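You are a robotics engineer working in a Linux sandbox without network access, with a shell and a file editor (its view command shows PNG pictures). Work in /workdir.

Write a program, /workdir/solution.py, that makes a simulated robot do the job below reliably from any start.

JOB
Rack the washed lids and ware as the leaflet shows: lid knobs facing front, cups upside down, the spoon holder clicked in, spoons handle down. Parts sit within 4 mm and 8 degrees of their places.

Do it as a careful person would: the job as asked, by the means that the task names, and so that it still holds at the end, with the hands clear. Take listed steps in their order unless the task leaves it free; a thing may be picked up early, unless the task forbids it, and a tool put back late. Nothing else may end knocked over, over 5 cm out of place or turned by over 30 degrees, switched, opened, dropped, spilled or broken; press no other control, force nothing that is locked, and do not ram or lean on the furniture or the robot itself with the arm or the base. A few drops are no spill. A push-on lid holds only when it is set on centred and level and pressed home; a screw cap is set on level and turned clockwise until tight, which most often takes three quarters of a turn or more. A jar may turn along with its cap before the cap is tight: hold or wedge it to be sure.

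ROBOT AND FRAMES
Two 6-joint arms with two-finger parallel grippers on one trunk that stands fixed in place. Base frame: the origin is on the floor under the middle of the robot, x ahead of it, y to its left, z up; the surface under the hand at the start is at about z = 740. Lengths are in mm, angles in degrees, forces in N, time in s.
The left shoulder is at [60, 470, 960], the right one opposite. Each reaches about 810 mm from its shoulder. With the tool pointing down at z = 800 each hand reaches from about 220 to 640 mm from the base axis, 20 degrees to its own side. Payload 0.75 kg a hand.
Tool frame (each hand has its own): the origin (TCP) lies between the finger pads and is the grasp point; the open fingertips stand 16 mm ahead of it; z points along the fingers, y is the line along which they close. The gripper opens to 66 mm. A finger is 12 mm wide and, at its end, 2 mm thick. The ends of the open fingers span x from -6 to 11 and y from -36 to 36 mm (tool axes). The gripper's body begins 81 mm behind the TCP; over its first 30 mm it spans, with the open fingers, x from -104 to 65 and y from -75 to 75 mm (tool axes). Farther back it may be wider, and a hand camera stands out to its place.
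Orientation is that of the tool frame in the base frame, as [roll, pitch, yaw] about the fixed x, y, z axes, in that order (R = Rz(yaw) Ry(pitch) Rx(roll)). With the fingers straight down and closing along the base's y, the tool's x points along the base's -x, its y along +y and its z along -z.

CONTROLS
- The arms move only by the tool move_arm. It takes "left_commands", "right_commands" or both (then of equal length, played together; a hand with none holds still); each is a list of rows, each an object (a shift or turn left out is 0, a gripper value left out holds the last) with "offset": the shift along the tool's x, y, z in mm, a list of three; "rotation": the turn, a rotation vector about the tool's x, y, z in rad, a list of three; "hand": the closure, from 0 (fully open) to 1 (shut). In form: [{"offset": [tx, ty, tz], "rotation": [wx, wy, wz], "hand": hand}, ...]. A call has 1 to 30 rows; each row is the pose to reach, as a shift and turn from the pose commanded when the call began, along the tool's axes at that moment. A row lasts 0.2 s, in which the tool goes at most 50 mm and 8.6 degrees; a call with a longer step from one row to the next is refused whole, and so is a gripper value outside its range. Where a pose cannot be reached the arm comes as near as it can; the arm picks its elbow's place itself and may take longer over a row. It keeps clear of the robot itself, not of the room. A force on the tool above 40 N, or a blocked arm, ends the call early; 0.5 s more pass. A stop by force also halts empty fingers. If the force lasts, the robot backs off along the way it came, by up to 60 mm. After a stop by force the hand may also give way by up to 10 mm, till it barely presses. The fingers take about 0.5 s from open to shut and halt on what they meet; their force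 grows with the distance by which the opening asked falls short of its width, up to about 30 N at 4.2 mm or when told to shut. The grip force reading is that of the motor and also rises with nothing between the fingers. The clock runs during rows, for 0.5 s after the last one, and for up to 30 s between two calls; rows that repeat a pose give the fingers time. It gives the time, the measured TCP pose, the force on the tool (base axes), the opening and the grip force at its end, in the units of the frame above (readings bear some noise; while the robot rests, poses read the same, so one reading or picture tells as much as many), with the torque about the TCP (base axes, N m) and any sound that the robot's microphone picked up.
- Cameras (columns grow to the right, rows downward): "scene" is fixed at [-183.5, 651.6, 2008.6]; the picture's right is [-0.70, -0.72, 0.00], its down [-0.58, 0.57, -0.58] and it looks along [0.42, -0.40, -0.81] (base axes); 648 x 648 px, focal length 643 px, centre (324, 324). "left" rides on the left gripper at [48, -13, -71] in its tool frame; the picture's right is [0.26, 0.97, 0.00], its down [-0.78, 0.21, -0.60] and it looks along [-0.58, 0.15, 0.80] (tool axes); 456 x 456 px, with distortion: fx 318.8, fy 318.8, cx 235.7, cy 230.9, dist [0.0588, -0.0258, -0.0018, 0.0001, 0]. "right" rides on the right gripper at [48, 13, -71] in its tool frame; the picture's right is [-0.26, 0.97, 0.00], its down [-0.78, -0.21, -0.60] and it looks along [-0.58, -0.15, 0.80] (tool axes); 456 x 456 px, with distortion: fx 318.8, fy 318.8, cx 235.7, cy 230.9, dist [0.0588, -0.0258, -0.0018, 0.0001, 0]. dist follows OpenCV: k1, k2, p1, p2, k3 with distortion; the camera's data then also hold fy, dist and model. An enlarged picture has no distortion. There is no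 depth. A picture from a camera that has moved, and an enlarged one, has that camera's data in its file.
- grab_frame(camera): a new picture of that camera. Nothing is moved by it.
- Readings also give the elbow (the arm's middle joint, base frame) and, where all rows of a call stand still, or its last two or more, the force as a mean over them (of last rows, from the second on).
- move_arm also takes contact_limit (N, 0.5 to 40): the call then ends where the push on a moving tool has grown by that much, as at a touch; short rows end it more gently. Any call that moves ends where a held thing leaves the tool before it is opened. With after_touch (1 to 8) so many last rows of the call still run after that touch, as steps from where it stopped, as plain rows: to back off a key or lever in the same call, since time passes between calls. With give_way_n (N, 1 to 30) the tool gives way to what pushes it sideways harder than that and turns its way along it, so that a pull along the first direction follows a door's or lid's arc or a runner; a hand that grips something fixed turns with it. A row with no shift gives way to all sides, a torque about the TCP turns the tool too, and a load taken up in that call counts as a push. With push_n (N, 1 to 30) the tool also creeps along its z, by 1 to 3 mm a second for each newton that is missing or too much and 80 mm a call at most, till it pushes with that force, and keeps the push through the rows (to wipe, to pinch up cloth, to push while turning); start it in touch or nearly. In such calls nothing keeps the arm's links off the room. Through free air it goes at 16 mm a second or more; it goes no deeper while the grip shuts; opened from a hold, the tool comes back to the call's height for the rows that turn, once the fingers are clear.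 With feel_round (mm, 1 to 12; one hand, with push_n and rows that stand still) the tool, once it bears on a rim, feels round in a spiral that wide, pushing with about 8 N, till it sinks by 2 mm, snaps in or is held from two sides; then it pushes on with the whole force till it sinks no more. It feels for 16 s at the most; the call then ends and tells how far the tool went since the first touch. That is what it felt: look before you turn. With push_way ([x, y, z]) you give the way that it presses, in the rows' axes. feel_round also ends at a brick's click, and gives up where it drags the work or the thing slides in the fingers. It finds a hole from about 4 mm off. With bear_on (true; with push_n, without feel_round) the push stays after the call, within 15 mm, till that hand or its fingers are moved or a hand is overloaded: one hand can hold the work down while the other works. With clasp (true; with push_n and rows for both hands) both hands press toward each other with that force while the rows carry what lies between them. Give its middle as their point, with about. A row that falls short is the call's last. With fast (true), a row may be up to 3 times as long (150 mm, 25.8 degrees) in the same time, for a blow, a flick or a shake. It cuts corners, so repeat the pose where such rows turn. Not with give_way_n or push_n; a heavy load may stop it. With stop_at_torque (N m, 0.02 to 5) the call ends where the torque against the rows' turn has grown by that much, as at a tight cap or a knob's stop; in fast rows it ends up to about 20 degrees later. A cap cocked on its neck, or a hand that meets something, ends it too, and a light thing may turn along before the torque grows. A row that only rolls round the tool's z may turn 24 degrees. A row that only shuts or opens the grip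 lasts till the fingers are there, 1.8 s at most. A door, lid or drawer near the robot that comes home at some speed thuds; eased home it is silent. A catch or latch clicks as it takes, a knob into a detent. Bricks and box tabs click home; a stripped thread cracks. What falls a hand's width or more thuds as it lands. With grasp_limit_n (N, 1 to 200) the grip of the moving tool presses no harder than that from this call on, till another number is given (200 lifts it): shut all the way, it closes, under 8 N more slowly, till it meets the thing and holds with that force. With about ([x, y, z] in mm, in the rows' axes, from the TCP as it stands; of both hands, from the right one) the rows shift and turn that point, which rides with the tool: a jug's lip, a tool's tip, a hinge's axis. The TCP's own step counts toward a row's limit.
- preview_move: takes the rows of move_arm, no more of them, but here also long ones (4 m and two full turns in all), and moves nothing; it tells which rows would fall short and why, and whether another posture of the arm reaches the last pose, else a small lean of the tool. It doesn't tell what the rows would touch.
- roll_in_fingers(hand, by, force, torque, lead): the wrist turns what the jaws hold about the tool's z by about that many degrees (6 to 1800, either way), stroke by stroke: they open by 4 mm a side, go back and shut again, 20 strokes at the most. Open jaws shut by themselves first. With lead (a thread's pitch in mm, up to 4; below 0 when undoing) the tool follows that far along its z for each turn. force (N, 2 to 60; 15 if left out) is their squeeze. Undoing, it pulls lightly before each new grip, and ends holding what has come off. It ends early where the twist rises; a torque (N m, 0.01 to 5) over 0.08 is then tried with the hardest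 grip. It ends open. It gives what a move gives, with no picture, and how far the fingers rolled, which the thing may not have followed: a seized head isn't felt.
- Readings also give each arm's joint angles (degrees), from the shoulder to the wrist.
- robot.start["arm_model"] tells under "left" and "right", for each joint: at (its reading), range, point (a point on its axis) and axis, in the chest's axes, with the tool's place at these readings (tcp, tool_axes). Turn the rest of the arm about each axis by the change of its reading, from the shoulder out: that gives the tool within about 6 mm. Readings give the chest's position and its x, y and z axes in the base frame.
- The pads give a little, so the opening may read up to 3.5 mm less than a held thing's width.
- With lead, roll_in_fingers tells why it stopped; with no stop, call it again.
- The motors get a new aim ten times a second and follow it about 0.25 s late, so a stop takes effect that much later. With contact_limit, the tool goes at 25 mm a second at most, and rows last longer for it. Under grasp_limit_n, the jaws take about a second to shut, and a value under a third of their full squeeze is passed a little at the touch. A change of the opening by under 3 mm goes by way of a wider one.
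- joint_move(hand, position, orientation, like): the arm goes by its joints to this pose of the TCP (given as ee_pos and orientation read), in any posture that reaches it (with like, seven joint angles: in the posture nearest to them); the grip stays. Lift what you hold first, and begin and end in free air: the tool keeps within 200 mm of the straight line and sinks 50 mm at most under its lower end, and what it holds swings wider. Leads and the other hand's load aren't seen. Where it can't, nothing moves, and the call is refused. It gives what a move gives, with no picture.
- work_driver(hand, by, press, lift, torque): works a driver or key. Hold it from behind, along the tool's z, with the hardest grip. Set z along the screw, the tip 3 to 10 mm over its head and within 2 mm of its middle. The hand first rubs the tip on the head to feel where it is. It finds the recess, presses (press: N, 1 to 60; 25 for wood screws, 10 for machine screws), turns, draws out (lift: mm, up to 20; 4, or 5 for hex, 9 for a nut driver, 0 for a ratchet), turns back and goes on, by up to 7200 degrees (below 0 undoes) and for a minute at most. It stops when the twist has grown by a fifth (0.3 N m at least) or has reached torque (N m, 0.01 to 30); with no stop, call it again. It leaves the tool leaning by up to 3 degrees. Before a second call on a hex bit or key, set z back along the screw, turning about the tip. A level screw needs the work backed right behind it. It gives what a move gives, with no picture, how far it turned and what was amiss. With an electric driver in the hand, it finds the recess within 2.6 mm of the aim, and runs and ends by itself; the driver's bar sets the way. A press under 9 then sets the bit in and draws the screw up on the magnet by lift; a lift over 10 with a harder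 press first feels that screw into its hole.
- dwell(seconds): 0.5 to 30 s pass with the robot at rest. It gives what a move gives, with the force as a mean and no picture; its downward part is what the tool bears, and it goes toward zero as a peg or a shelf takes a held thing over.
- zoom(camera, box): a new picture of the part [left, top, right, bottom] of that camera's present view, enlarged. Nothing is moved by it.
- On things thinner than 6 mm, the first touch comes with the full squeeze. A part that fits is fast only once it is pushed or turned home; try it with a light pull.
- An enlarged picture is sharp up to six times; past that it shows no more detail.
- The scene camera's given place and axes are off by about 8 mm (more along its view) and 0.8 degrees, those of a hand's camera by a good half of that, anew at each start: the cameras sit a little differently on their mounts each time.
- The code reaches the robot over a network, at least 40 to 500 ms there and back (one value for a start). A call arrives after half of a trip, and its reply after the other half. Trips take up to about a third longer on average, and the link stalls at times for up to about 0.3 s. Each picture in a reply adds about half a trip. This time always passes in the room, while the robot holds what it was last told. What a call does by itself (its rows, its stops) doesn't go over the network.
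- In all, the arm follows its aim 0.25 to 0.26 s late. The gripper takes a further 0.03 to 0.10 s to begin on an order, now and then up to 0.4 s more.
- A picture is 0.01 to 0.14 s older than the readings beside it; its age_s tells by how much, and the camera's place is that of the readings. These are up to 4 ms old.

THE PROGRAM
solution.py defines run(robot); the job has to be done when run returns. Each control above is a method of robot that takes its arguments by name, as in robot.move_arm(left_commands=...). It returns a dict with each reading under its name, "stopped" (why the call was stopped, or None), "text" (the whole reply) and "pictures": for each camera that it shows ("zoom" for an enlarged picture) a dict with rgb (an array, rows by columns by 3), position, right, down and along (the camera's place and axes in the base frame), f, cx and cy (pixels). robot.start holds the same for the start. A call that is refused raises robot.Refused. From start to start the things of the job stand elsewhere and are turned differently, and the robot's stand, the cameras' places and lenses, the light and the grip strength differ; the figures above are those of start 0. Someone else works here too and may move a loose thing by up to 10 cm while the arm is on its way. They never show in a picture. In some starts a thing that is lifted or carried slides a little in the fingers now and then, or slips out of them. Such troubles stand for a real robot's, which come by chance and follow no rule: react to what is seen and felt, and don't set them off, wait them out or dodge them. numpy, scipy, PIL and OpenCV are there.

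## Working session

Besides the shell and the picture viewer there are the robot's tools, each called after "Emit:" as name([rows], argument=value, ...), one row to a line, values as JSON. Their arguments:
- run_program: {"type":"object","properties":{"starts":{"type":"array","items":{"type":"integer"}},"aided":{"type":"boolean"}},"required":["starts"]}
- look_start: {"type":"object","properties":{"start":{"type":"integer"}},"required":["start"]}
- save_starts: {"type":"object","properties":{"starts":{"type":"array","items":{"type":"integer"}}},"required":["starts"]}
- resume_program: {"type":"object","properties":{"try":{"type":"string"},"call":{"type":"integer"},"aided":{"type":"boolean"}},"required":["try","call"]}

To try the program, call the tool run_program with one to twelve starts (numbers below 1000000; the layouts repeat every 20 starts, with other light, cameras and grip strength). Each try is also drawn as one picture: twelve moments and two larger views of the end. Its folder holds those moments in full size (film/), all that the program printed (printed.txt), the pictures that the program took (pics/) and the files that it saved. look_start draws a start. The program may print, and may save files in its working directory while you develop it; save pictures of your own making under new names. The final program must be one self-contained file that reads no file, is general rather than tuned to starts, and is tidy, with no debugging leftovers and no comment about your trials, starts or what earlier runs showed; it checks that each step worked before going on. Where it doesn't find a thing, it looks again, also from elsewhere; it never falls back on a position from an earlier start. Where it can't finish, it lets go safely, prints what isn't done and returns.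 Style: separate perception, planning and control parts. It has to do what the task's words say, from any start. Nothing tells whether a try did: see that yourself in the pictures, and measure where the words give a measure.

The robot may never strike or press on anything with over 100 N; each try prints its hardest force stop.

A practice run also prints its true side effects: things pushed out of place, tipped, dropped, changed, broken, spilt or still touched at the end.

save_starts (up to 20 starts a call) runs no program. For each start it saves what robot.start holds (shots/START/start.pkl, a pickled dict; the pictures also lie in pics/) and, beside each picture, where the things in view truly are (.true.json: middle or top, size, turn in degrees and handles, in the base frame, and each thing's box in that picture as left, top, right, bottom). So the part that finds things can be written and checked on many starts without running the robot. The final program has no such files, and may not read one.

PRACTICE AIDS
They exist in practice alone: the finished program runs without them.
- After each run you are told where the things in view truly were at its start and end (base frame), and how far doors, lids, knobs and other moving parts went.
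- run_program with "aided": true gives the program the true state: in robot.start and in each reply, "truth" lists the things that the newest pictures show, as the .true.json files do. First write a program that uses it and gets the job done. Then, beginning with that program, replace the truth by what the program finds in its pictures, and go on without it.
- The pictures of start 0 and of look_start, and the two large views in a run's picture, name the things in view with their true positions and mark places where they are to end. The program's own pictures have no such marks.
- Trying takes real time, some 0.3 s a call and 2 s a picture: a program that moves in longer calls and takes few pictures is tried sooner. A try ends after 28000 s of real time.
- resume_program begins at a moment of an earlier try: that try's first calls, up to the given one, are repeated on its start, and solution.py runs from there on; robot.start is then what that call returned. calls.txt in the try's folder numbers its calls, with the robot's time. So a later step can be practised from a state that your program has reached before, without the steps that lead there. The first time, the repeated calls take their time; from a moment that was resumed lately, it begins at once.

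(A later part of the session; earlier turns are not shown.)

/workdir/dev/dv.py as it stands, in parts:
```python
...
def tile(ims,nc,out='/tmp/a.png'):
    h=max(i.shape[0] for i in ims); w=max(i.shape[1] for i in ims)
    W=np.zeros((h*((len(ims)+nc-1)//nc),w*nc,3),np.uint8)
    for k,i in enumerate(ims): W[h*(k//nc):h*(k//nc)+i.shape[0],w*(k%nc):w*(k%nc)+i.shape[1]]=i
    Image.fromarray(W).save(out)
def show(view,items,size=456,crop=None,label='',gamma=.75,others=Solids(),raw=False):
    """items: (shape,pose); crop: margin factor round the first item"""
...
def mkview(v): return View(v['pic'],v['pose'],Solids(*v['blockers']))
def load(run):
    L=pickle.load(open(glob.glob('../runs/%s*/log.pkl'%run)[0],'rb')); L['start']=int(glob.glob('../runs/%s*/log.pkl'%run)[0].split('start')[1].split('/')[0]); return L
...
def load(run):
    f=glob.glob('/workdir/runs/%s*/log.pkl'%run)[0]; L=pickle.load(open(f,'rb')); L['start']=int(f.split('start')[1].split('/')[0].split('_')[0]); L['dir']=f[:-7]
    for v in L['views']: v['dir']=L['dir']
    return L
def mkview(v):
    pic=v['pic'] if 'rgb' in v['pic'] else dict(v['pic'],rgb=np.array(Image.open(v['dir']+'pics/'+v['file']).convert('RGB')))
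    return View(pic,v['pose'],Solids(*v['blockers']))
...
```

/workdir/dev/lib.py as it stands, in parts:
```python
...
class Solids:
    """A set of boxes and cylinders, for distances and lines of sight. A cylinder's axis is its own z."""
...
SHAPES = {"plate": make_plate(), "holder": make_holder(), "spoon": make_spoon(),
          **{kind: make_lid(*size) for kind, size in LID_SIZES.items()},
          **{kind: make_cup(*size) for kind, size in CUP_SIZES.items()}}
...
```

```bash
cd /workdir; sed -n 228,262p runs/030_start134/trace.txt | grep -v "seek spoon\|find_things" | cut -c1-220; echo; sed -n 250,285p runs/030_start138/trace.txt | grep -v "seek spoon\|find_things" | cut -c1-220; echo;  sed -n 228,268p runs/030_start124/trace.txt | grep -v "seek spoon\|find_things" | cut -c1-220; echo; sed -n 168,235p runs/030_start139/trace.txt | grep -v "seek spoon\|find_things" | cut -c1-220
```

```text
  fit#129 c625 find_held spoon [199, 200, 201] sup 0.55 {0: 100, 1: 16, 2: 20} seen 2.1 tw [-0.3 -0.   0.5 -0.7 -0.1 -0.5]
  fit#130 c625 find_held spoon [199, 200, 201] sup 0.58 {0: 98, 2: 16} seen 2.0 tw [ 1.8  0.7 -5.6 -2.5  0.1 -0.8]
  fit#131 c625 find_held spoon [199, 200, 201] sup 0.52 {0: 100, 1: 11, 2: 17} seen 2.0 tw [-1.8  0.2  4.7 -0.7 29.9 -0.8]
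  fit#132 c625 find_held spoon [199, 200, 201] sup 0.58 {0: 98, 2: 17} seen 2.0 tw [  0.6  -0.1  -2.   -5.5 -29.7  -0.3]
  fit#133 c625 find_held spoon [199, 200, 201] sup 0.56 {0: 100, 1: 25, 2: 22} seen 1.9 tw [-5.5  0.4 14.7  3.6 59.7  1.3]
  fit#134 c625 find_held spoon [199, 200, 201] sup 0.63 {0: 39, 2: 93} seen 1.6 tw [ -8.6  -0.6   1.  -16.2 -46.3   7.2]
  fit#135 c625 find_held spoon [199, 200, 201] sup 0.53 {0: 17, 1: 68, 2: 64} seen 1.4 tw [-2.2 -0.9 -4.6  4.7 -5.8 -6.2]
  fit#136 c625 find_held spoon [199, 200, 201] sup 0.52 {0: 79, 1: 21, 2: 42} seen 1.1 tw [ 4.5 -0.2 16.3  2.  70.3 -4.4]
  fit#137 c629 find_held spoon [202, 203, 204] sup 0.85 {0: 98, 2: 57} seen 1.4 tw [-0.5  0.3 -0.4 -0.  -0.5 -0.1]
  settle [ 70.2 -18.2  13.8] -> [ 0.3 -0.7  0.2] 6 calls
  down c637 4:(-1.1 -0.8 -0.6|3) 0:(-1.1 -0.6 -1.0|4)
  fit#138 c655 _ spoon [207, 208, 209] sup 0.58 {0: 41, 1: 67, 2: 64} seen 1.8 tw [ -1.8  -0.9   9.9  -2.7 -16.    0.1]
  fit#139 c655 _ spoon [207, 208, 209] sup 0.50 {0: 54, 1: 26, 2: 55} seen 1.1 tw [  0.2  20.7 -14.8   9.2  -7.3  12.6]
  EXP {'d': 1, 'f': 3.5, 'g': -1.5, 'press': 2.5, 'relax': 0, 'w': 26.5, 'width': 24.8} [ 1.8  1.2 -3.1  3.8  0.1] [97, 101, 101]
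 > seek c656
  fit#142 c668 find_lost spoon [211, 212, 213, 214] sup 0.79 {0: 54, 1: 75, 2: 89} seen 1.3 tw [ 0.2  0.3 -0.4 -0.   0.   0. ]
  fit#148 c671 fit_unmoved spoon [216, 215] sup 0.51 {0: 64, 1: 38} seen 2.0 tw [-1.9 -0.2 -0.9 -0.   0.2 -0.6]
  fit#149 c676 fit_unmoved spoon [217, 218, 219] sup 0.45 {0: 41, 1: 48, 2: 45} seen 3.0 tw [ 0.3 -1.2 -0.4 -0.   0.   1. ]
  in _run move_on pick approach look_over
PRINT call 676 Trouble: the spoon is not where it was.
 > withdraw left c678
 > withdraw right c678

  fit#136 c771 find_held spoon [248, 249, 250] sup 0.86 {0: 81, 1: 83, 2: 92} seen 2.2 tw [ 0.3 -0.2 -0.3 -1.5  0.1  1.1]
  settle [-0.9  0.7 -0.6] -> [-1.1  0.2 -0.6] 2 calls
  down c781 62:(0.2 0.5 0.9|6) 54:(0.2 -0.1 0.4|6) 46:(-0.4 0.2 0.4|5) 39:(-0.5 -0.1 -0.9|5) 31:(0.6 0.2 -0.4|6) 23:(-0.7 -0.0 -0.4|5) 15:(-0.6 0.9 -0.9|6) 7:(-0.7 1.8 -0.3|6)
  fit#137 c783 find_held spoon [251, 252] sup 0.71 {0: 86, 1: 31} seen 1.2 tw [ 4.9 -0.3  2.9  3.2 16.4  9. ]
  fit#138 c783 find_held spoon [251, 252] sup 1.00 {0: 100} seen 1.0 tw [15.  -0.3  5.8  4.4 24.   2.6]
  settle [61.8 15.6 10.9] -> [0.5 0.8 0.2] 8 calls
  down c793 4:(0.9 0.8 0.8|4) 0:(0.4 0.8 2.8|5)
  fit#139 c802 _ spoon [255, 256, 257] sup 0.47 {0: 94, 1: 11, 2: 18} seen 1.9 tw [-0.7  2.3 -4.1  0.1 -6.   7.8]
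  fit#140 c802 _ spoon [255, 256, 257] sup 0.54 {0: 100, 1: 27, 2: 14} seen 2.1 tw [  0.3   0.8 -15.3   0.2  -9.6   3.2]
  EXP {'d': 1, 'f': 2, 'g': -1.5, 'press': 5, 'relax': 0, 'w': 26.5, 'width': 24.8} [ 2.1  0.6 -0.1  5.9 -0.1] [92, 92, 94]
 > seek c803
  fit#143 c814 find_lost spoon [259, 260, 261, 262] sup 0.76 {0: 51, 1: 79, 2: 86, 3: 100} seen 1.4 tw [-0.1 -0.3 -0.9 -0.  -0.   0. ]
  fit#149 c817 fit_unmoved spoon [264, 263] sup 0.54 {0: 65, 1: 42} seen 2.0 tw [ 0.1  0.3 -0.2 -0.   0.  -0.8]
  fit#150 c822 fit_unmoved spoon [265, 266, 267] sup 0.39 {0: 43, 1: 48, 2: 24} seen 3.0 tw [-0.2 -0.3  0.8  0.   0.   0.9]
  in _run move_on pick approach look_over
PRINT call 822 Trouble: the spoon is not where it was.
 > withdraw left c824
 > withdraw right c824
 > seek c825

 > withdraw right c818
  fit#119 c824 sight spoon [240] sup 0.93 {0: 92} seen 0.5 tw [ 3.9 -0.8  0.6  0.6 -2.8 -1.4]
  settle [-4.1 -1.   3.8] -> [-0.6  0.2  0.5] 1 calls
  shut c828 right: width 7.3 force 33.2 az 2 el 24 [ 44.  49.  79. -98.  38. 123.]
  fit#120 c831 find_held spoon [241, 242] sup 0.97 {1: 97} seen 0.4 tw [ 0.4  0.1 -0.9  1.   0.1 -0.3]
  fit#121 c835 find_held spoon [243, 244, 245] sup 0.97 {1: 94, 2: 97} seen 1.0 tw [-0.5  0.1 -1.   3.3 -0.4  1.8]
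  settle [6.2 2.5 2.4] -> [ 0.5 -0.1  0.9] 4 calls
  down c841 4:(0.7 0.1 1.1|6) 0:(0.7 1.0 2.0|5)
  fit#122 c855 _ spoon [248, 249, 250] sup 0.91 {0: 100, 1: 87, 2: 89} seen 1.6 tw [-0.5  0.2 -0.4 -0.7  1.3 -0.2]
  EXP {'d': -1, 'f': 0.5, 'g': -1.5, 'press': 5, 'relax': 0, 'w': 0, 'width': 7.3} [-1.1  1.   0.8  5.7 -0.4] [96, 96, 96]
STEP 8 call 856 t 1277 cpu 116
  fit#123 c861 fit_unmoved spoon [253, 252] sup 0.92 {0: 85, 1: 98} seen 2.0 tw [-0.3  0.7 -0.1  0.1  0.  -0.1]
  fit#124 c865 fit_unmoved spoon [254, 253, 252] sup 0.87 {0: 77, 1: 87, 2: 96} seen 3.0 tw [-0.2 -0.6  0.5  0.1  0.1  0.1]
  settle [ 1.5 -2.8  3.5] -> [0.1 0.6 0.7] 4 calls
  shut c872 right: width 24.8 force 33.1 az 90 el 45 [  -5.   47.   90.   54.   62. -130.]
  fit#125 c875 find_held spoon [255, 256] sup 0.97 {0: 94, 1: 100} seen 1.0 tw [-0.3  0.3 -1.6  0.4  0.9  0.1]
 > carry right to tube 4 [ 607.2 -147.3   91.1] c875
  fit#126 c881 find_held spoon [257, 258, 259] sup 0.92 {0: 77, 1: 97, 2: 100} seen 1.9 tw [ 0.3 -0.1 -0.4 -0.1  0.  -0.3]
  settle [ 1.8 -1.6  3.3] -> [0.1 0.1 0.6] 2 calls
  down c891 62:(1.3 0.2 2.4|5) 54:(0.2 -0.6 -0.1|5) 46:(1.4 -1.3 -0.1|5) 39:(-0.2 -0.3 -0.3|4) 31:(0.2 0.2 -0.1|4) 23:(1.4 0.1 -1.2|3) 15:(-0.3 -0.5 -0.7|4) 7:(-1.5 0.0 -1.3|4)
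  fit#127 c893 find_held spoon [260, 261] sup 0.84 {0: 80, 1: 87} seen 0.8 tw [ 4.7  0.3  3.7 -5.6 15.9 -3.7]
  settle [37.9 -9.9  0.6] -> [ 3.5 -3.4  0.9] 12 calls
  down c907 4:(2.8 -3.2 1.0|4) 0:(3.2 -3.0 1.7|7)
  fit#128 c926 _ spoon [264, 265, 266] sup 0.73 {0: 72, 1: 43, 2: 96} seen 1.8 tw [-1.6  4.5 -3.1 -0.3 -8.4  4.9]
  fit#129 c926 _ spoon [264, 265, 266] sup 0.69 {0: 96, 1: 2, 2: 87} seen 2.0 tw [ -0.9  -5.  -16.5  -3.3 -12.7   8.7]
  EXP {'d': 1, 'f': 0.5, 'g': 1, 'press': 5, 'relax': 1, 'w': 26.5, 'width': 24.8} [ 2.6 -1.6 -0.4  4.9  5.6] [88, 90, 90]
 > seek c927
  in _run move_on
PRINT call 938 Trouble: there is no way to bring the spoon to its place.
 > withdraw left c940

  fit#93 c561 sight spoon [174] sup 0.98 {0: 97} seen 0.5 tw [-0.5 -0.4 -0.6  1.   1.1 -0.5]
  settle [-5.7  0.7  1.7] -> [-0.1 -0.6  0.7] 3 calls
  shut c567 right: width 25.2 force 29.0 az -1 el 15 [  39.   42.   91. -117.   44.  137.]
  fit#94 c570 find_held spoon [175, 176] sup 0.95 {0: 100, 1: 86} seen 0.6 tw [-0.2 -0.1  0.8 -0.1 -0.5  0.1]
  fit#95 c574 find_held spoon [177, 178, 179] sup 0.82 {0: 96, 1: 75, 2: 75} seen 1.1 tw [-0.2 -0.  -0.2  0.4  0.3  0.1]
  fit#96 c574 find_held spoon [177, 178, 179] sup 0.81 {0: 100, 1: 92, 2: 60} seen 1.1 tw [-0.1 -0.6  0.2 -3.7 -0.6 -0.3]
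  settle [1.4 1.9 2.1] -> [-0.1 -0.7 -0.9] 3 calls
  down c579 4:(-0.1 0.4 0.9|4) 0:(-0.4 -0.1 0.7|6)
  fit#97 c594 _ spoon [182, 183, 184] sup 0.89 {0: 89, 1: 94, 2: 83} seen 1.7 tw [ 0.7 -0.5  1.9 -0.8  0.4 -1.1]
  EXP {'d': -1, 'f': 0.5, 'g': 1, 'press': 5, 'relax': 0, 'w': 26.5, 'width': 25.2} [-1.9  1.   1.4  4.1 -0.5] [92, 93, 93]
STEP 7 call 595 t 953 cpu 91
  fit#98 c600 fit_unmoved spoon [187, 186] sup 0.93 {0: 87, 1: 98} seen 2.0 tw [ 0.1  0.3 -0.1  0.1 -0.  -0.2]
  fit#99 c603 fit_unmoved spoon [188, 187, 186] sup 0.94 {0: 95, 1: 88, 2: 98} seen 2.5 tw [ 0.1 -0.2  0.1  0.1 -0.   0. ]
  settle [-0.4 -1.2  4.4] -> [ 0.9 -0.7  0.7] 8 calls
  shut c614 right: width 25.2 force 28.6 az 89 el 70 [-8. 39. 93. 25. 53. 66.]
  fit#100 c616 find_held spoon [189] sup 0.94 {0: 93} seen 0.4 tw [-0.3 -0.3  0.9 -0.2 -0.6 -0.6]
 > carry right to tube 3 [ 640.3 -213.2   91.2] c616
  fit#101 c622 find_held spoon [190, 191] sup 0.88 {0: 96, 1: 83} seen 1.3 tw [ 0.2 -0.1  1.3  0.6  0.7  0.4]
  settle [-0.9 -0.7 -2.4] -> [ 0.1  1.1 -0.9] 1 calls
  down c631 62:(-0.2 1.0 0.4|5) 54:(-0.1 1.0 0.4|4) 46:(-0.5 0.7 0.1|4) 38:(-1.1 -0.3 -1.5|4) 31:(-0.0 -1.9 -1.2|3) 23:(0.3 -0.5 0.5|3) 15:(-0.2 -0.4 -0.9|4) 7:(0.3 -0.8 -2.2|3)
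  fit#102 c633 find_held spoon [192, 193] sup 0.94 {0: 94, 1: 93} seen 0.9 tw [ 0.9 -0.2 -0.6 -3.1 -1.1 -1.2]
  settle [ 0.1  0.6 -3.2] -> [ 0.5 -0.5 -0.2] 4 calls
  down c639 4:(-0.4 -0.8 -1.1|3) 0:(-0.8 -0.6 0.4|6)
  fit#103 c648 _ spoon [196, 197, 198] sup 0.87 {0: 90, 1: 80, 2: 90} seen 1.6 tw [-1.   0.6  1.4  5.3  2.2 -0.1]
  EXP {'d': 1, 'f': 3.5, 'g': -1.5, 'press': 0, 'relax': 1, 'w': 26.5, 'width': 25.2} [-1.4 -1.3  0.1  5.7 95. ] [84, 84, 84]
  fit#104 c653 sight spoon [200] sup 0.85 {0: 85} seen 0.4 tw [ 1.7 -1.1  0.2 -0.6  0.5 -0.3]
  fit#105 c657 sight spoon [202, 201] sup 0.85 {0: 78, 1: 90} seen 1.2 tw [ 1.   0.3  1.4 -7.   0.9 -0.9]
  fit#106 c660 sight spoon [203, 202, 201] sup 0.87 {0: 88, 1: 81, 2: 90} seen 1.6 tw [-0.1  0.1 -0.3 -0.6  0.   0.2]
  settle [-0.9 -4.7  1.3] -> [ 0.6 -0.1  0.4] 1 calls
  shut c664 right: width 7.8 force 28.9 az 84 el 17 [   6.   63.   56.   81.   72. -115.]
  fit#107 c667 find_held spoon [204, 205] sup 0.86 {1: 86} seen 0.5 tw [ 0.   0.   0.1 -0.6  0.8  0.8]
  fit#108 c671 find_held spoon [206, 207, 208] sup 0.81 {1: 86, 2: 76} seen 1.0 tw [ 0.3 -0.2  1.5 -0.1 -0.7  0.1]
  fit#109 c671 find_held spoon [206, 207, 208] sup 0.86 {1: 81, 2: 89} seen 1.0 tw [-0.8 -0.7  0.9 -8.8 -0.3 -4.1]
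  in _run touch_up set_down settle slide follow
PRINT call 671 Trouble: the right arm cannot reach that far.
 > withdraw left c673
 > withdraw right c673
 > carry right to tube 3 [ 624.2 -212.5   91. ] c680
  fit#110 c685 find_held spoon [209, 210, 211] sup 0.85 {0: 93, 1: 83, 2: 84} seen 1.7 tw [ 1.3  0.2 -1.1  3.5 -1.5  2.4]
  settle [-2.4  0.6 -0.3] -> [-1.1  0.1 -0.1] 1 calls
  down c694 62:(-0.1 -0.1 2.2|5) 54:(-0.6 -0.5 1.5|4) 46:(-0.4 -0.1 -2.9|4) 39:(0.8 0.0 -0.4|6) 31:(0.2 0.1 -1.5|4) 23:(-0.1 -0.4 -0.3|6) 15:(0.3 -0.4 -0.5|6) 7:(0.3 -0.3 -0.4|7)
  fit#111 c696 find_held spoon [212, 213] sup 0.88 {1: 87} seen 0.5 tw [-0.3  0.  -0.1 -0.8 -0.8  0.6]
  settle [-1.2  0.3 -0.2] -> [ 0.4  0.3 -0.3] 1 calls
  down c699 4:(0.0 0.1 -0.1|7) 0:(0.4 0.9 0.4|8)
  fit#112 c715 _ spoon [216, 217, 218] sup 0.87 {0: 92, 1: 78, 2: 92} seen 1.5 tw [ 0.1  4.2  0.2  3.1 -0.4  3.9]
  EXP {'d': -1, 'f': 2, 'g': -1.5, 'press': 5, 'relax': 0, 'w': 26.5, 'width': 7.8} [ 1.6 -1.   0.3  5.6 92.9] [93, 95, 95]
  fit#113 c719 sight spoon [220] sup 0.92 {0: 92} seen 0.4 tw [ 1.3 -0.2 -0.4 -0.4  1.5 -0.7]
  fit#114 c723 sight spoon [222, 221] sup 0.79 {0: 72, 1: 85} seen 1.2 tw [ 0.7  1.   0.9 -5.4  0.4 -0.3]
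  fit#115 c726 sight spoon [223, 222, 221] sup 0.80 {0: 87, 1: 69, 2: 87} seen 1.6 tw [-0.2 -0.4 -0.8 -1.8 -0.7  0.5]
  settle [-0.5 -5.6  1.7] -> [ 0.7 -0.4 -0.1] 2 calls
  shut c731 right: width 7.8 force 29.1 az 83 el 14 [   5.   63.   59.   84.   73. -120.]
  fit#116 c734 find_held spoon [224, 225] sup 0.88 {1: 88} seen 0.5 tw [-0.   0.   0.2  0.3 -0.   0.7]
  fit#117 c738 find_held spoon [226, 227, 228] sup 0.82 {1: 88, 2: 76} seen 1.0 tw [-0.1  0.1  0.6 -0.1  0.4  1.7]
  fit#118 c738 find_held spoon [226, 227, 228] sup 0.86 {1: 95, 2: 77} seen 1.0 tw [0.6 0.2 1.  0.6 0.3 1.7]
  in _run touch_up set_down settle slide follow
PRINT call 738 Trouble: the right arm cannot reach that far.
 > withdraw left c740
 > withdraw right c740
 > put_away right c747
 > withdraw right c747
 > carry right to spot [ 515.3 -405.5   15.6] c747
  down c759 74:(-0.9 -0.1 0.6|4) 66:(-0.4 -0.2 -0.1|4) 58:(-1.6 0.5 -1.1|4) 50:(-1.0 0.3 -1.3|4) 43:(0.4 -1.0 0.0|5) 35:(0.7 -1.0 -0.1|4) 27:(0.3 0.3 0.4|5) 19:(0.9 0.6 -0.2|3) 12:(0.5 0.1 0.8|6) 4:(2.5 -0.6 7.3|15)
 > let_go right c760
STEP 8 call 762 t 1197 cpu 106
  fit#119 c765 fit_unmoved spoon [229] sup 0.97 {0: 96} seen 1.0 tw [ 0.2  0.1 -0.2 -0.   0.   0.1]
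  fit#120 c768 fit_unmoved spoon [230, 229] sup 0.96 {0: 95, 1: 95} seen 1.5 tw [-0.  -0.   0.4 -0.  -0.  -0. ]
  settle [-2.4 -2.3  2. ] -> [-0.   0.3 -0.2] 2 calls
  shut c773 right: width 25.0 force 29.2 az 89 el 60 [-11.  49.  77.  33.  64.  61.]
```

```bash
cd /workdir/dev; sed -n 56,250p src/40_perception.py; cat sf.py
```

```text
    def sees(self, points, others=Solids()):
        pixels = self.project(points)
        seen = ((pixels > 3) & (pixels < self.size - 4)).all(1)
        seen &= (points - self.eye) @ self.pose[:3, 2] > 20
        near = points[seen] + 1.5 * unit(self.eye - points[seen])
        seen[seen] = ~(self.blockers + others).hide(self.eye, near)
        return seen


class View(Camera):
    """A picture with its camera."""

    def __init__(self, picture, pose, blockers):
        super().__init__(picture, pose, blockers)
        self.rgb = np.asarray(picture["rgb"], np.float32)[..., :3]
        self.gx, self.gy = gradients(self.rgb, 0.8)
        self.faint = 1.0 + 2.5 * np.percentile(norm(np.dstack([self.gx, self.gy])[::3, ::3], axis=2), 30)
        self.fields = {}

    def field(self, blur):
        """The edge field, blurred by so many pixels but kept at its height."""
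        blur = 2 ** (round(2 * math.log2(max(blur, 0.7))) / 2)
        if blur not in self.fields:
            self.fields[blur] = cv2.GaussianBlur(edge_field(self.gx, self.gy, 1.5 * self.faint), (0, 0), blur) * math.hypot(1, blur / 1.5)
        return self.fields[blur]


class Outline:
    """The edges of a shape that one view should show when the shape is near a pose."""

    def __init__(self, shape, pose, view, others):
        self.view = view
        points, tangents, outward, shades, outmost = shape.edges(apply(inverse(pose), view.eye))
        seen = view.sees(apply(pose, points), others)
        self.share = seen.sum() / max(len(seen), 1)
        self.points, self.tangents = points[seen], tangents[seen]
        pixels, normals = self.trace(pose)
        signs = np.sign(((view.project(apply(pose, self.points + 0.1 * outward[seen])) - pixels) * normals).sum(1))
        self.shades, self.outs = shades[seen] * signs, outmost[seen] * (shades[seen] == 0) * signs
        self.distance = np.median(norm(apply(pose, self.points) - view.eye, axis=1)) if seen.any() else 1000.0
        self.scale = view.focal / self.distance

    def __len__(self):
        return len(self.points)

    def trace(self, poses, every=1):
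        points, tangents = self.points[::every], self.tangents[::every]
        pixels = self.view.project(apply(poses, points))
        along = self.view.project(apply(poses, points + 0.1 * tangents)) - pixels
        return pixels, unit(along[..., ::-1] * [1, -1])

    def scores(self, poses, blur):
        """How well the picture's edges agree with the shape at each pose, with a leeway of blur millimetres.

        An edge just outside the outline counts against a pose: the outline then lies on something that the steel mirrors.
        """
        every = 1 + len(self) // 160
        pixels, normals = self.trace(poses, every)
        field, ways = self.view.field(blur * self.scale), doubled(normals)
        outside = pixels + normals * self.outs[::every, None] * max((1.6 + 1.6 * blur) * self.scale, 3.0)
        beyond = np.maximum((sample(field, outside) * ways).sum(-1), 0) * abs(self.outs[::every])
        return ((sample(field, pixels) * ways).sum(-1) - 0.6 * beyond).mean(-1)

    def match(self, pose, reach):
        """The picture's edge beside each point: where it is, its normal, how far off it is, and whether there is one."""
        pixels, normals = self.trace(pose)
        steps = np.arange(-reach - 0.5, reach + 0.6, 0.5)
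        spots = pixels[:, None] + steps[:, None] * normals[:, None]
        gx, gy = sample(self.view.gx, spots), sample(self.view.gy, spots)
        nx, ny = normals[:, 0, None, None], normals[:, 1, None, None]
        across = gx * nx + gy * ny
        strength = norm(across, axis=2)
        middle = strength[:, 1:-1]
        peaks = (middle >= strength[:, :-2]) & (middle > strength[:, 2:]) & (middle > self.view.faint)
        peaks &= ((strength > 1.7 * norm(gx * ny - gy * nx, axis=2)) & (across.sum(2) * self.shades[:, None] <= 0))[:, 1:-1]
        merit = peaks * np.sqrt(middle) * np.exp(-(steps[1:-1] / reach) ** 2)
        rows, best = np.arange(len(self)), merit.argmax(1) + 1
        before, at, after = (strength[rows, best + k] for k in (-1, 0, 1))
        offsets = steps[best] + 0.25 * (before - after) / np.minimum(before - 2 * at + after, -1e-6)
        found = merit.max(1) > 0
        offsets = np.where(found, offsets, 0)
        return pixels + offsets[:, None] * normals, normals, offsets, found


class Fit:
    """The pose near a guess at which a shape's edges lie best on those in some views.

    The guess may be off by spread (three shifts, three turns) in the frame pivot, and each camera a little off its place.
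    support is the share of the edges in view that were found (supports: for each view), seen how much of the shape was in
    view, summed over the views, and covariance is in the pivot's axes.
    """

    def __init__(self, shape, guess, spread, views, others=Solids(), pivot=None, search=True, leeway=1.0):
        self.shape, self.guess, self.views, self.others, self.leeway = shape, guess, views, others, leeway
        self.spread = np.maximum(np.array(spread, float), 1e-3)
        self.pivot = guess if pivot is None else pivot
        reaches = (2.5, 2.0, 1.2, 0.9) if search else (5.0, 4.0, 3.0, 2.0, 1.5, 1.0)
        results = [self.refine(start, reaches) for start in (self.search() if search else [np.zeros(6)])]
        self.score, self.twist, self.covariance, self.supports, shares = max(results, key=lambda result: result[0])
        self.pose, self.seen = self.pose_at(self.twist), float(np.sum(shares))
        self.support = float(np.dot(list(self.supports.values()), shares)) / max(self.seen, 1e-6)

    def pose_at(self, twists):
        return self.pivot @ from_twist(twists) @ inverse(self.pivot) @ self.guess

    def outlines(self, twist):
        outlines = {k: Outline(self.shape, self.pose_at(twist), view, self.others) for k, view in enumerate(self.views)}
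        return {k: outline for k, outline in outlines.items() if len(outline) >= 12}

    def unlikelihood(self, twists):
        return 0.012 * np.log1p((twists / self.spread) ** 2).sum(-1)

    def search(self):
        """Tries many poses, keeps the best and scatters new ones ever closer round them. Gives a few that differ."""
        random = np.random.default_rng(0)
        twists = random.normal(size=(1500, 6)) * self.spread * random.choice([0.3, 0.6, 1.0, 1.6], (1500, 1))
        best, levers = np.zeros((1, 6)), np.array([1, 1, 1, 0.8, 0.8, 0.8])
        for blur, scatter in ((2.4, 0.35), (1.4, 0.25), (0.9, 0.15), (0.7, 0.0)):
            poses, outlines = self.pose_at(twists), self.outlines(best[0]).values()
            scores = sum(o.scores(poses, blur) * o.share for o in outlines) / max(sum(o.share for o in outlines), 1e-6)
            ranked, best = twists[np.argsort(self.unlikelihood(twists) - scores)], []
            while len(ranked) and len(best) < 20:
                best.append(ranked[0])
                ranked = ranked[norm((ranked - ranked[0]) * levers, axis=1) > (1.0 if scatter else 2.0)]
            steps = random.normal(size=(35 * len(best), 6)) * np.minimum(self.spread, 8) * scatter
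            twists = np.vstack([best, np.repeat(best, 35, 0) + steps * random.choice([0.4, 1.0], (len(steps), 1))])
        return best[:4]

    def refine(self, twist, reaches):
        """Matches edges and solves for the pose and the cameras' shifts, within ever fewer millimetres."""
        values = np.r_[twist, np.zeros(3 * len(self.views))]
        distances = np.array([norm(view.eye - self.guess[:3, 3]) for view in self.views])
        spreads = np.r_[self.spread, np.outer(0.003 * np.minimum(distances, 400) * self.leeway + 1e-3, [1, 1, 3]).ravel()]

        def seen_from(k, values):
            moved = np.zeros(values.shape[:-1] + (6,))
            moved[..., :3] = values[..., 6 + 3 * k:9 + 3 * k] @ self.views[k].pose[:3, :3].T
            return from_twist(moved) @ self.pose_at(values[..., :6])

        for step, reach in enumerate(reaches):
            outlines = self.outlines(values[:6]) if step % 2 == 0 else outlines
            pixels = {k: reach * max(1.5, 0.8 * o.scale) for k, o in outlines.items()}
            matches = {k: o.match(seen_from(k, values), pixels[k]) for k, o in outlines.items()}
            for _ in range(2):
                information, pull = np.diag(spreads ** -2), values / spreads ** 2
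                for k, (targets, normals, _, found) in matches.items():
                    outline, varied = outlines[k], np.r_[:6, 6 + 3 * k:9 + 3 * k]
                    poses = seen_from(k, values + np.vstack([np.zeros(len(values)), 0.01 * np.eye(len(values))[varied]]))
                    errors = ((outline.view.project(apply(poses, outline.points)) - targets) * normals).sum(2)[:, found]
                    slopes = (errors[1:] - errors[0]) / 0.01
                    weights = 1 / (1 + (errors[0] / (0.35 * pixels[k])) ** 2) / max(1.2, 0.8 * outline.scale) ** 2
                    information[np.ix_(varied, varied)] += (slopes * weights) @ slopes.T
                    pull[varied] += (slopes * weights) @ errors[0]
                covariance = np.linalg.inv(information)
                values = values - covariance @ pull
        shares = [outline.share for outline in outlines.values()]
        score = sum(o.scores(seen_from(k, values), 0.5) * o.share for k, o in outlines.items()) / max(sum(shares), 1e-6)
        score -= self.unlikelihood(values[:6]) + 0.004 * ((values[6:] / spreads[6:]) ** 2).sum()
        return score, values[:6], covariance[:6, :6], {k: match[3].mean() for k, match in matches.items()}, shares


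def align_rack(guess, view, window, rolls, depths=(0,)):
    """Swings a guess about the camera, by up to window degrees, till the rack's white wires lie on those in the picture."""
    outline = Outline(RACK, guess, view, Solids())
    margin, size = int(view.focal * math.tan(window * DEG)), view.rgb.shape[:2]
    best = (0.0, guess)
    if len(outline) < 100:
        return best
    light = np.log(view.rgb.mean(2) + 20)
    slopes = [np.pad(g, margin) for g in gradients(light, max(1.0, 1.2 * outline.scale))]
    for roll, depth in itertools.product(rolls, depths):
        moved = shift(z=depth) @ rot_z(roll)
        pixels, normals = outline.trace(view.pose @ moved @ inverse(view.pose) @ guess)
        columns, rows = np.clip(np.round(pixels).astype(int), 0, np.array(size[::-1]) - 1).T
        scores = 0
        for k in (0, 1):
            template = np.zeros(size, np.float32)
            np.add.at(template, (rows, columns), -normals[:, k] * outline.shades)
            scores = scores + cv2.matchTemplate(slopes[k], template, cv2.TM_CCORR)
        row, column = np.unravel_index(scores.argmax(), scores.shape)
        if scores[row, column] > best[0]:
            middle = np.r_[(pixels.mean(0) - view.centre) / view.focal, 1]
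            swing = np.cross(unit(middle), unit(middle + np.array([column - margin, row - margin, 0]) / view.focal))
            best = (scores[row, column], view.pose @ from_twist(np.r_[0, 0, 0, swing / DEG]) @ moved @ inverse(view.pose) @ guess)
    return best


def sight_rack(guess, view, window, others=Solids()):
    """The rack's pose as one view shows it, from a guess that may be off by window degrees as seen from the camera."""
    if window > 0.4:
        rolls = np.arange(-int(0.4 * window), int(0.4 * window) + 1) * 2.0
        guess = align_rack(guess, view, window, rolls, (-14, 0, 14) if window > 5 else (0,))[1]
    return Fit(RACK, guess, [15, 15, 15, 3, 3, 3], [view], others, pivot=view.pose, search=False, leeway=0.0)

"""sf.py RUN fit ids...: shows logged fits; env RAW=1 without overlay, SZ size, NC columns"""
from dv import *
import os
L=load(sys.argv[1]); ims=[]
for i in map(int,sys.argv[2:]):
    f=L['fits'][i]; sh=SHAPES.get(f['kind'],RACK)
    for v in f['views']:
        ims.append(show(mkview(L['views'][v]),[(sh,f['pose'])],size=int(os.environ.get('SZ',440)),crop=float(os.environ.get('CROP',1.3)),label='f%d v%d %s'%(i,v,L['views'][v]['name']),others=Solids(*f['others']),raw=os.environ.get('RAW')))
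tile(ims,int(os.environ.get('NC',4)))
```

```bash
cd /workdir/dev; cat > v3.py <<'EOF'
from dv import *
ims=[]
for st,i in ((138,137),(124,127),(135,49),(134,129)):
    L=load('030_start%d'%st); f=L['fits'][i]
    for v in f['views'][:2]:
        for P,nm in ((f['guess'],'guess'),(f['pose'],'fit')):
            ims.append(show(mkview(L['views'][v]),[(SHAPES['spoon'],P)],size=330,crop=None,others=Solids(*f['others']),label='%d %d %s %s'%(st,i,L['views'][v]['name'],nm)))
tile(ims,4)
EOF
python3 v3.py
```

```text
(no output)
```

View /tmp/a.png

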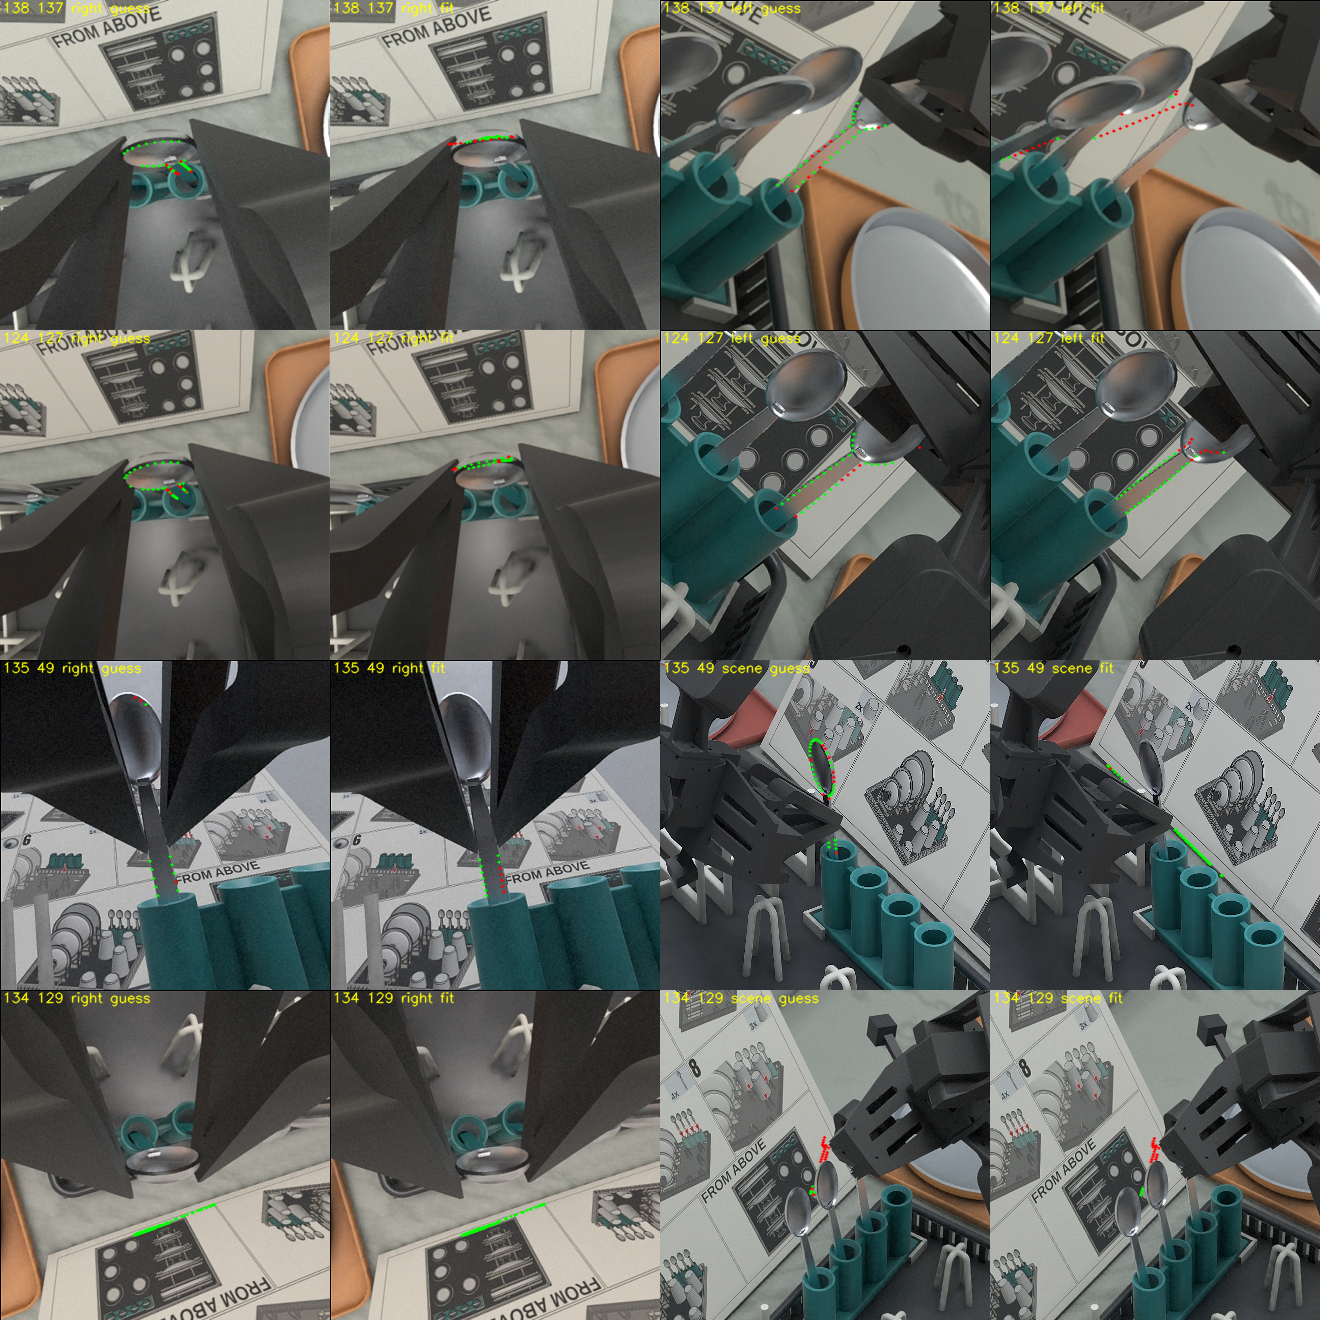

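```bash
cd /workdir/dev; ls; wc -l src/*.py
```

```text
C0.pkl
C15.pkl
C2.pkl
b1.py
base0.py
base1.py
build.sh
cal.pkl
d1.py
d2.py
dbg.py
dbg_old.py
dv.py
e1.py
e2.py
ev.py
ev2.py
ev3.py
f1.py
f2.py
f3.py
fl.py
g1.py
g2.py
g3.py
k1.pkl
k1.py
k2.py
kin.py
lib.py
logm.py
m1.py
m2.py
mk.py
mont.py
p1.py
p2.py
p3.py
p4.py
p5.py
p6.py
p7.py
p8.py
p9.py
prof.py
rk0.py
rk1.pkl
rk1.py
rk2.pkl
rk2.py
rk3.pkl
rk3.py
s1.py
sf.py
side.py
sim.py
sim2.py
sim3.py
sp1.py
src
src_old5
src_old6
src_old7
st1.py
t1.py
v1.py
v2.py
v3.py
vlib.py
x1.py
x2.py
x3.py
xa.py
xb.py
xc.py
xr.py
   214 src/10_geometry.py
   125 src/20_robot.py
   246 src/30_things.py
   319 src/40_perception.py
   167 src/45_finding.py
   270 src/50_planning.py
   138 src/55_grips.py
   228 src/60_control.py
   572 src/70_job.py
  2279 total
```

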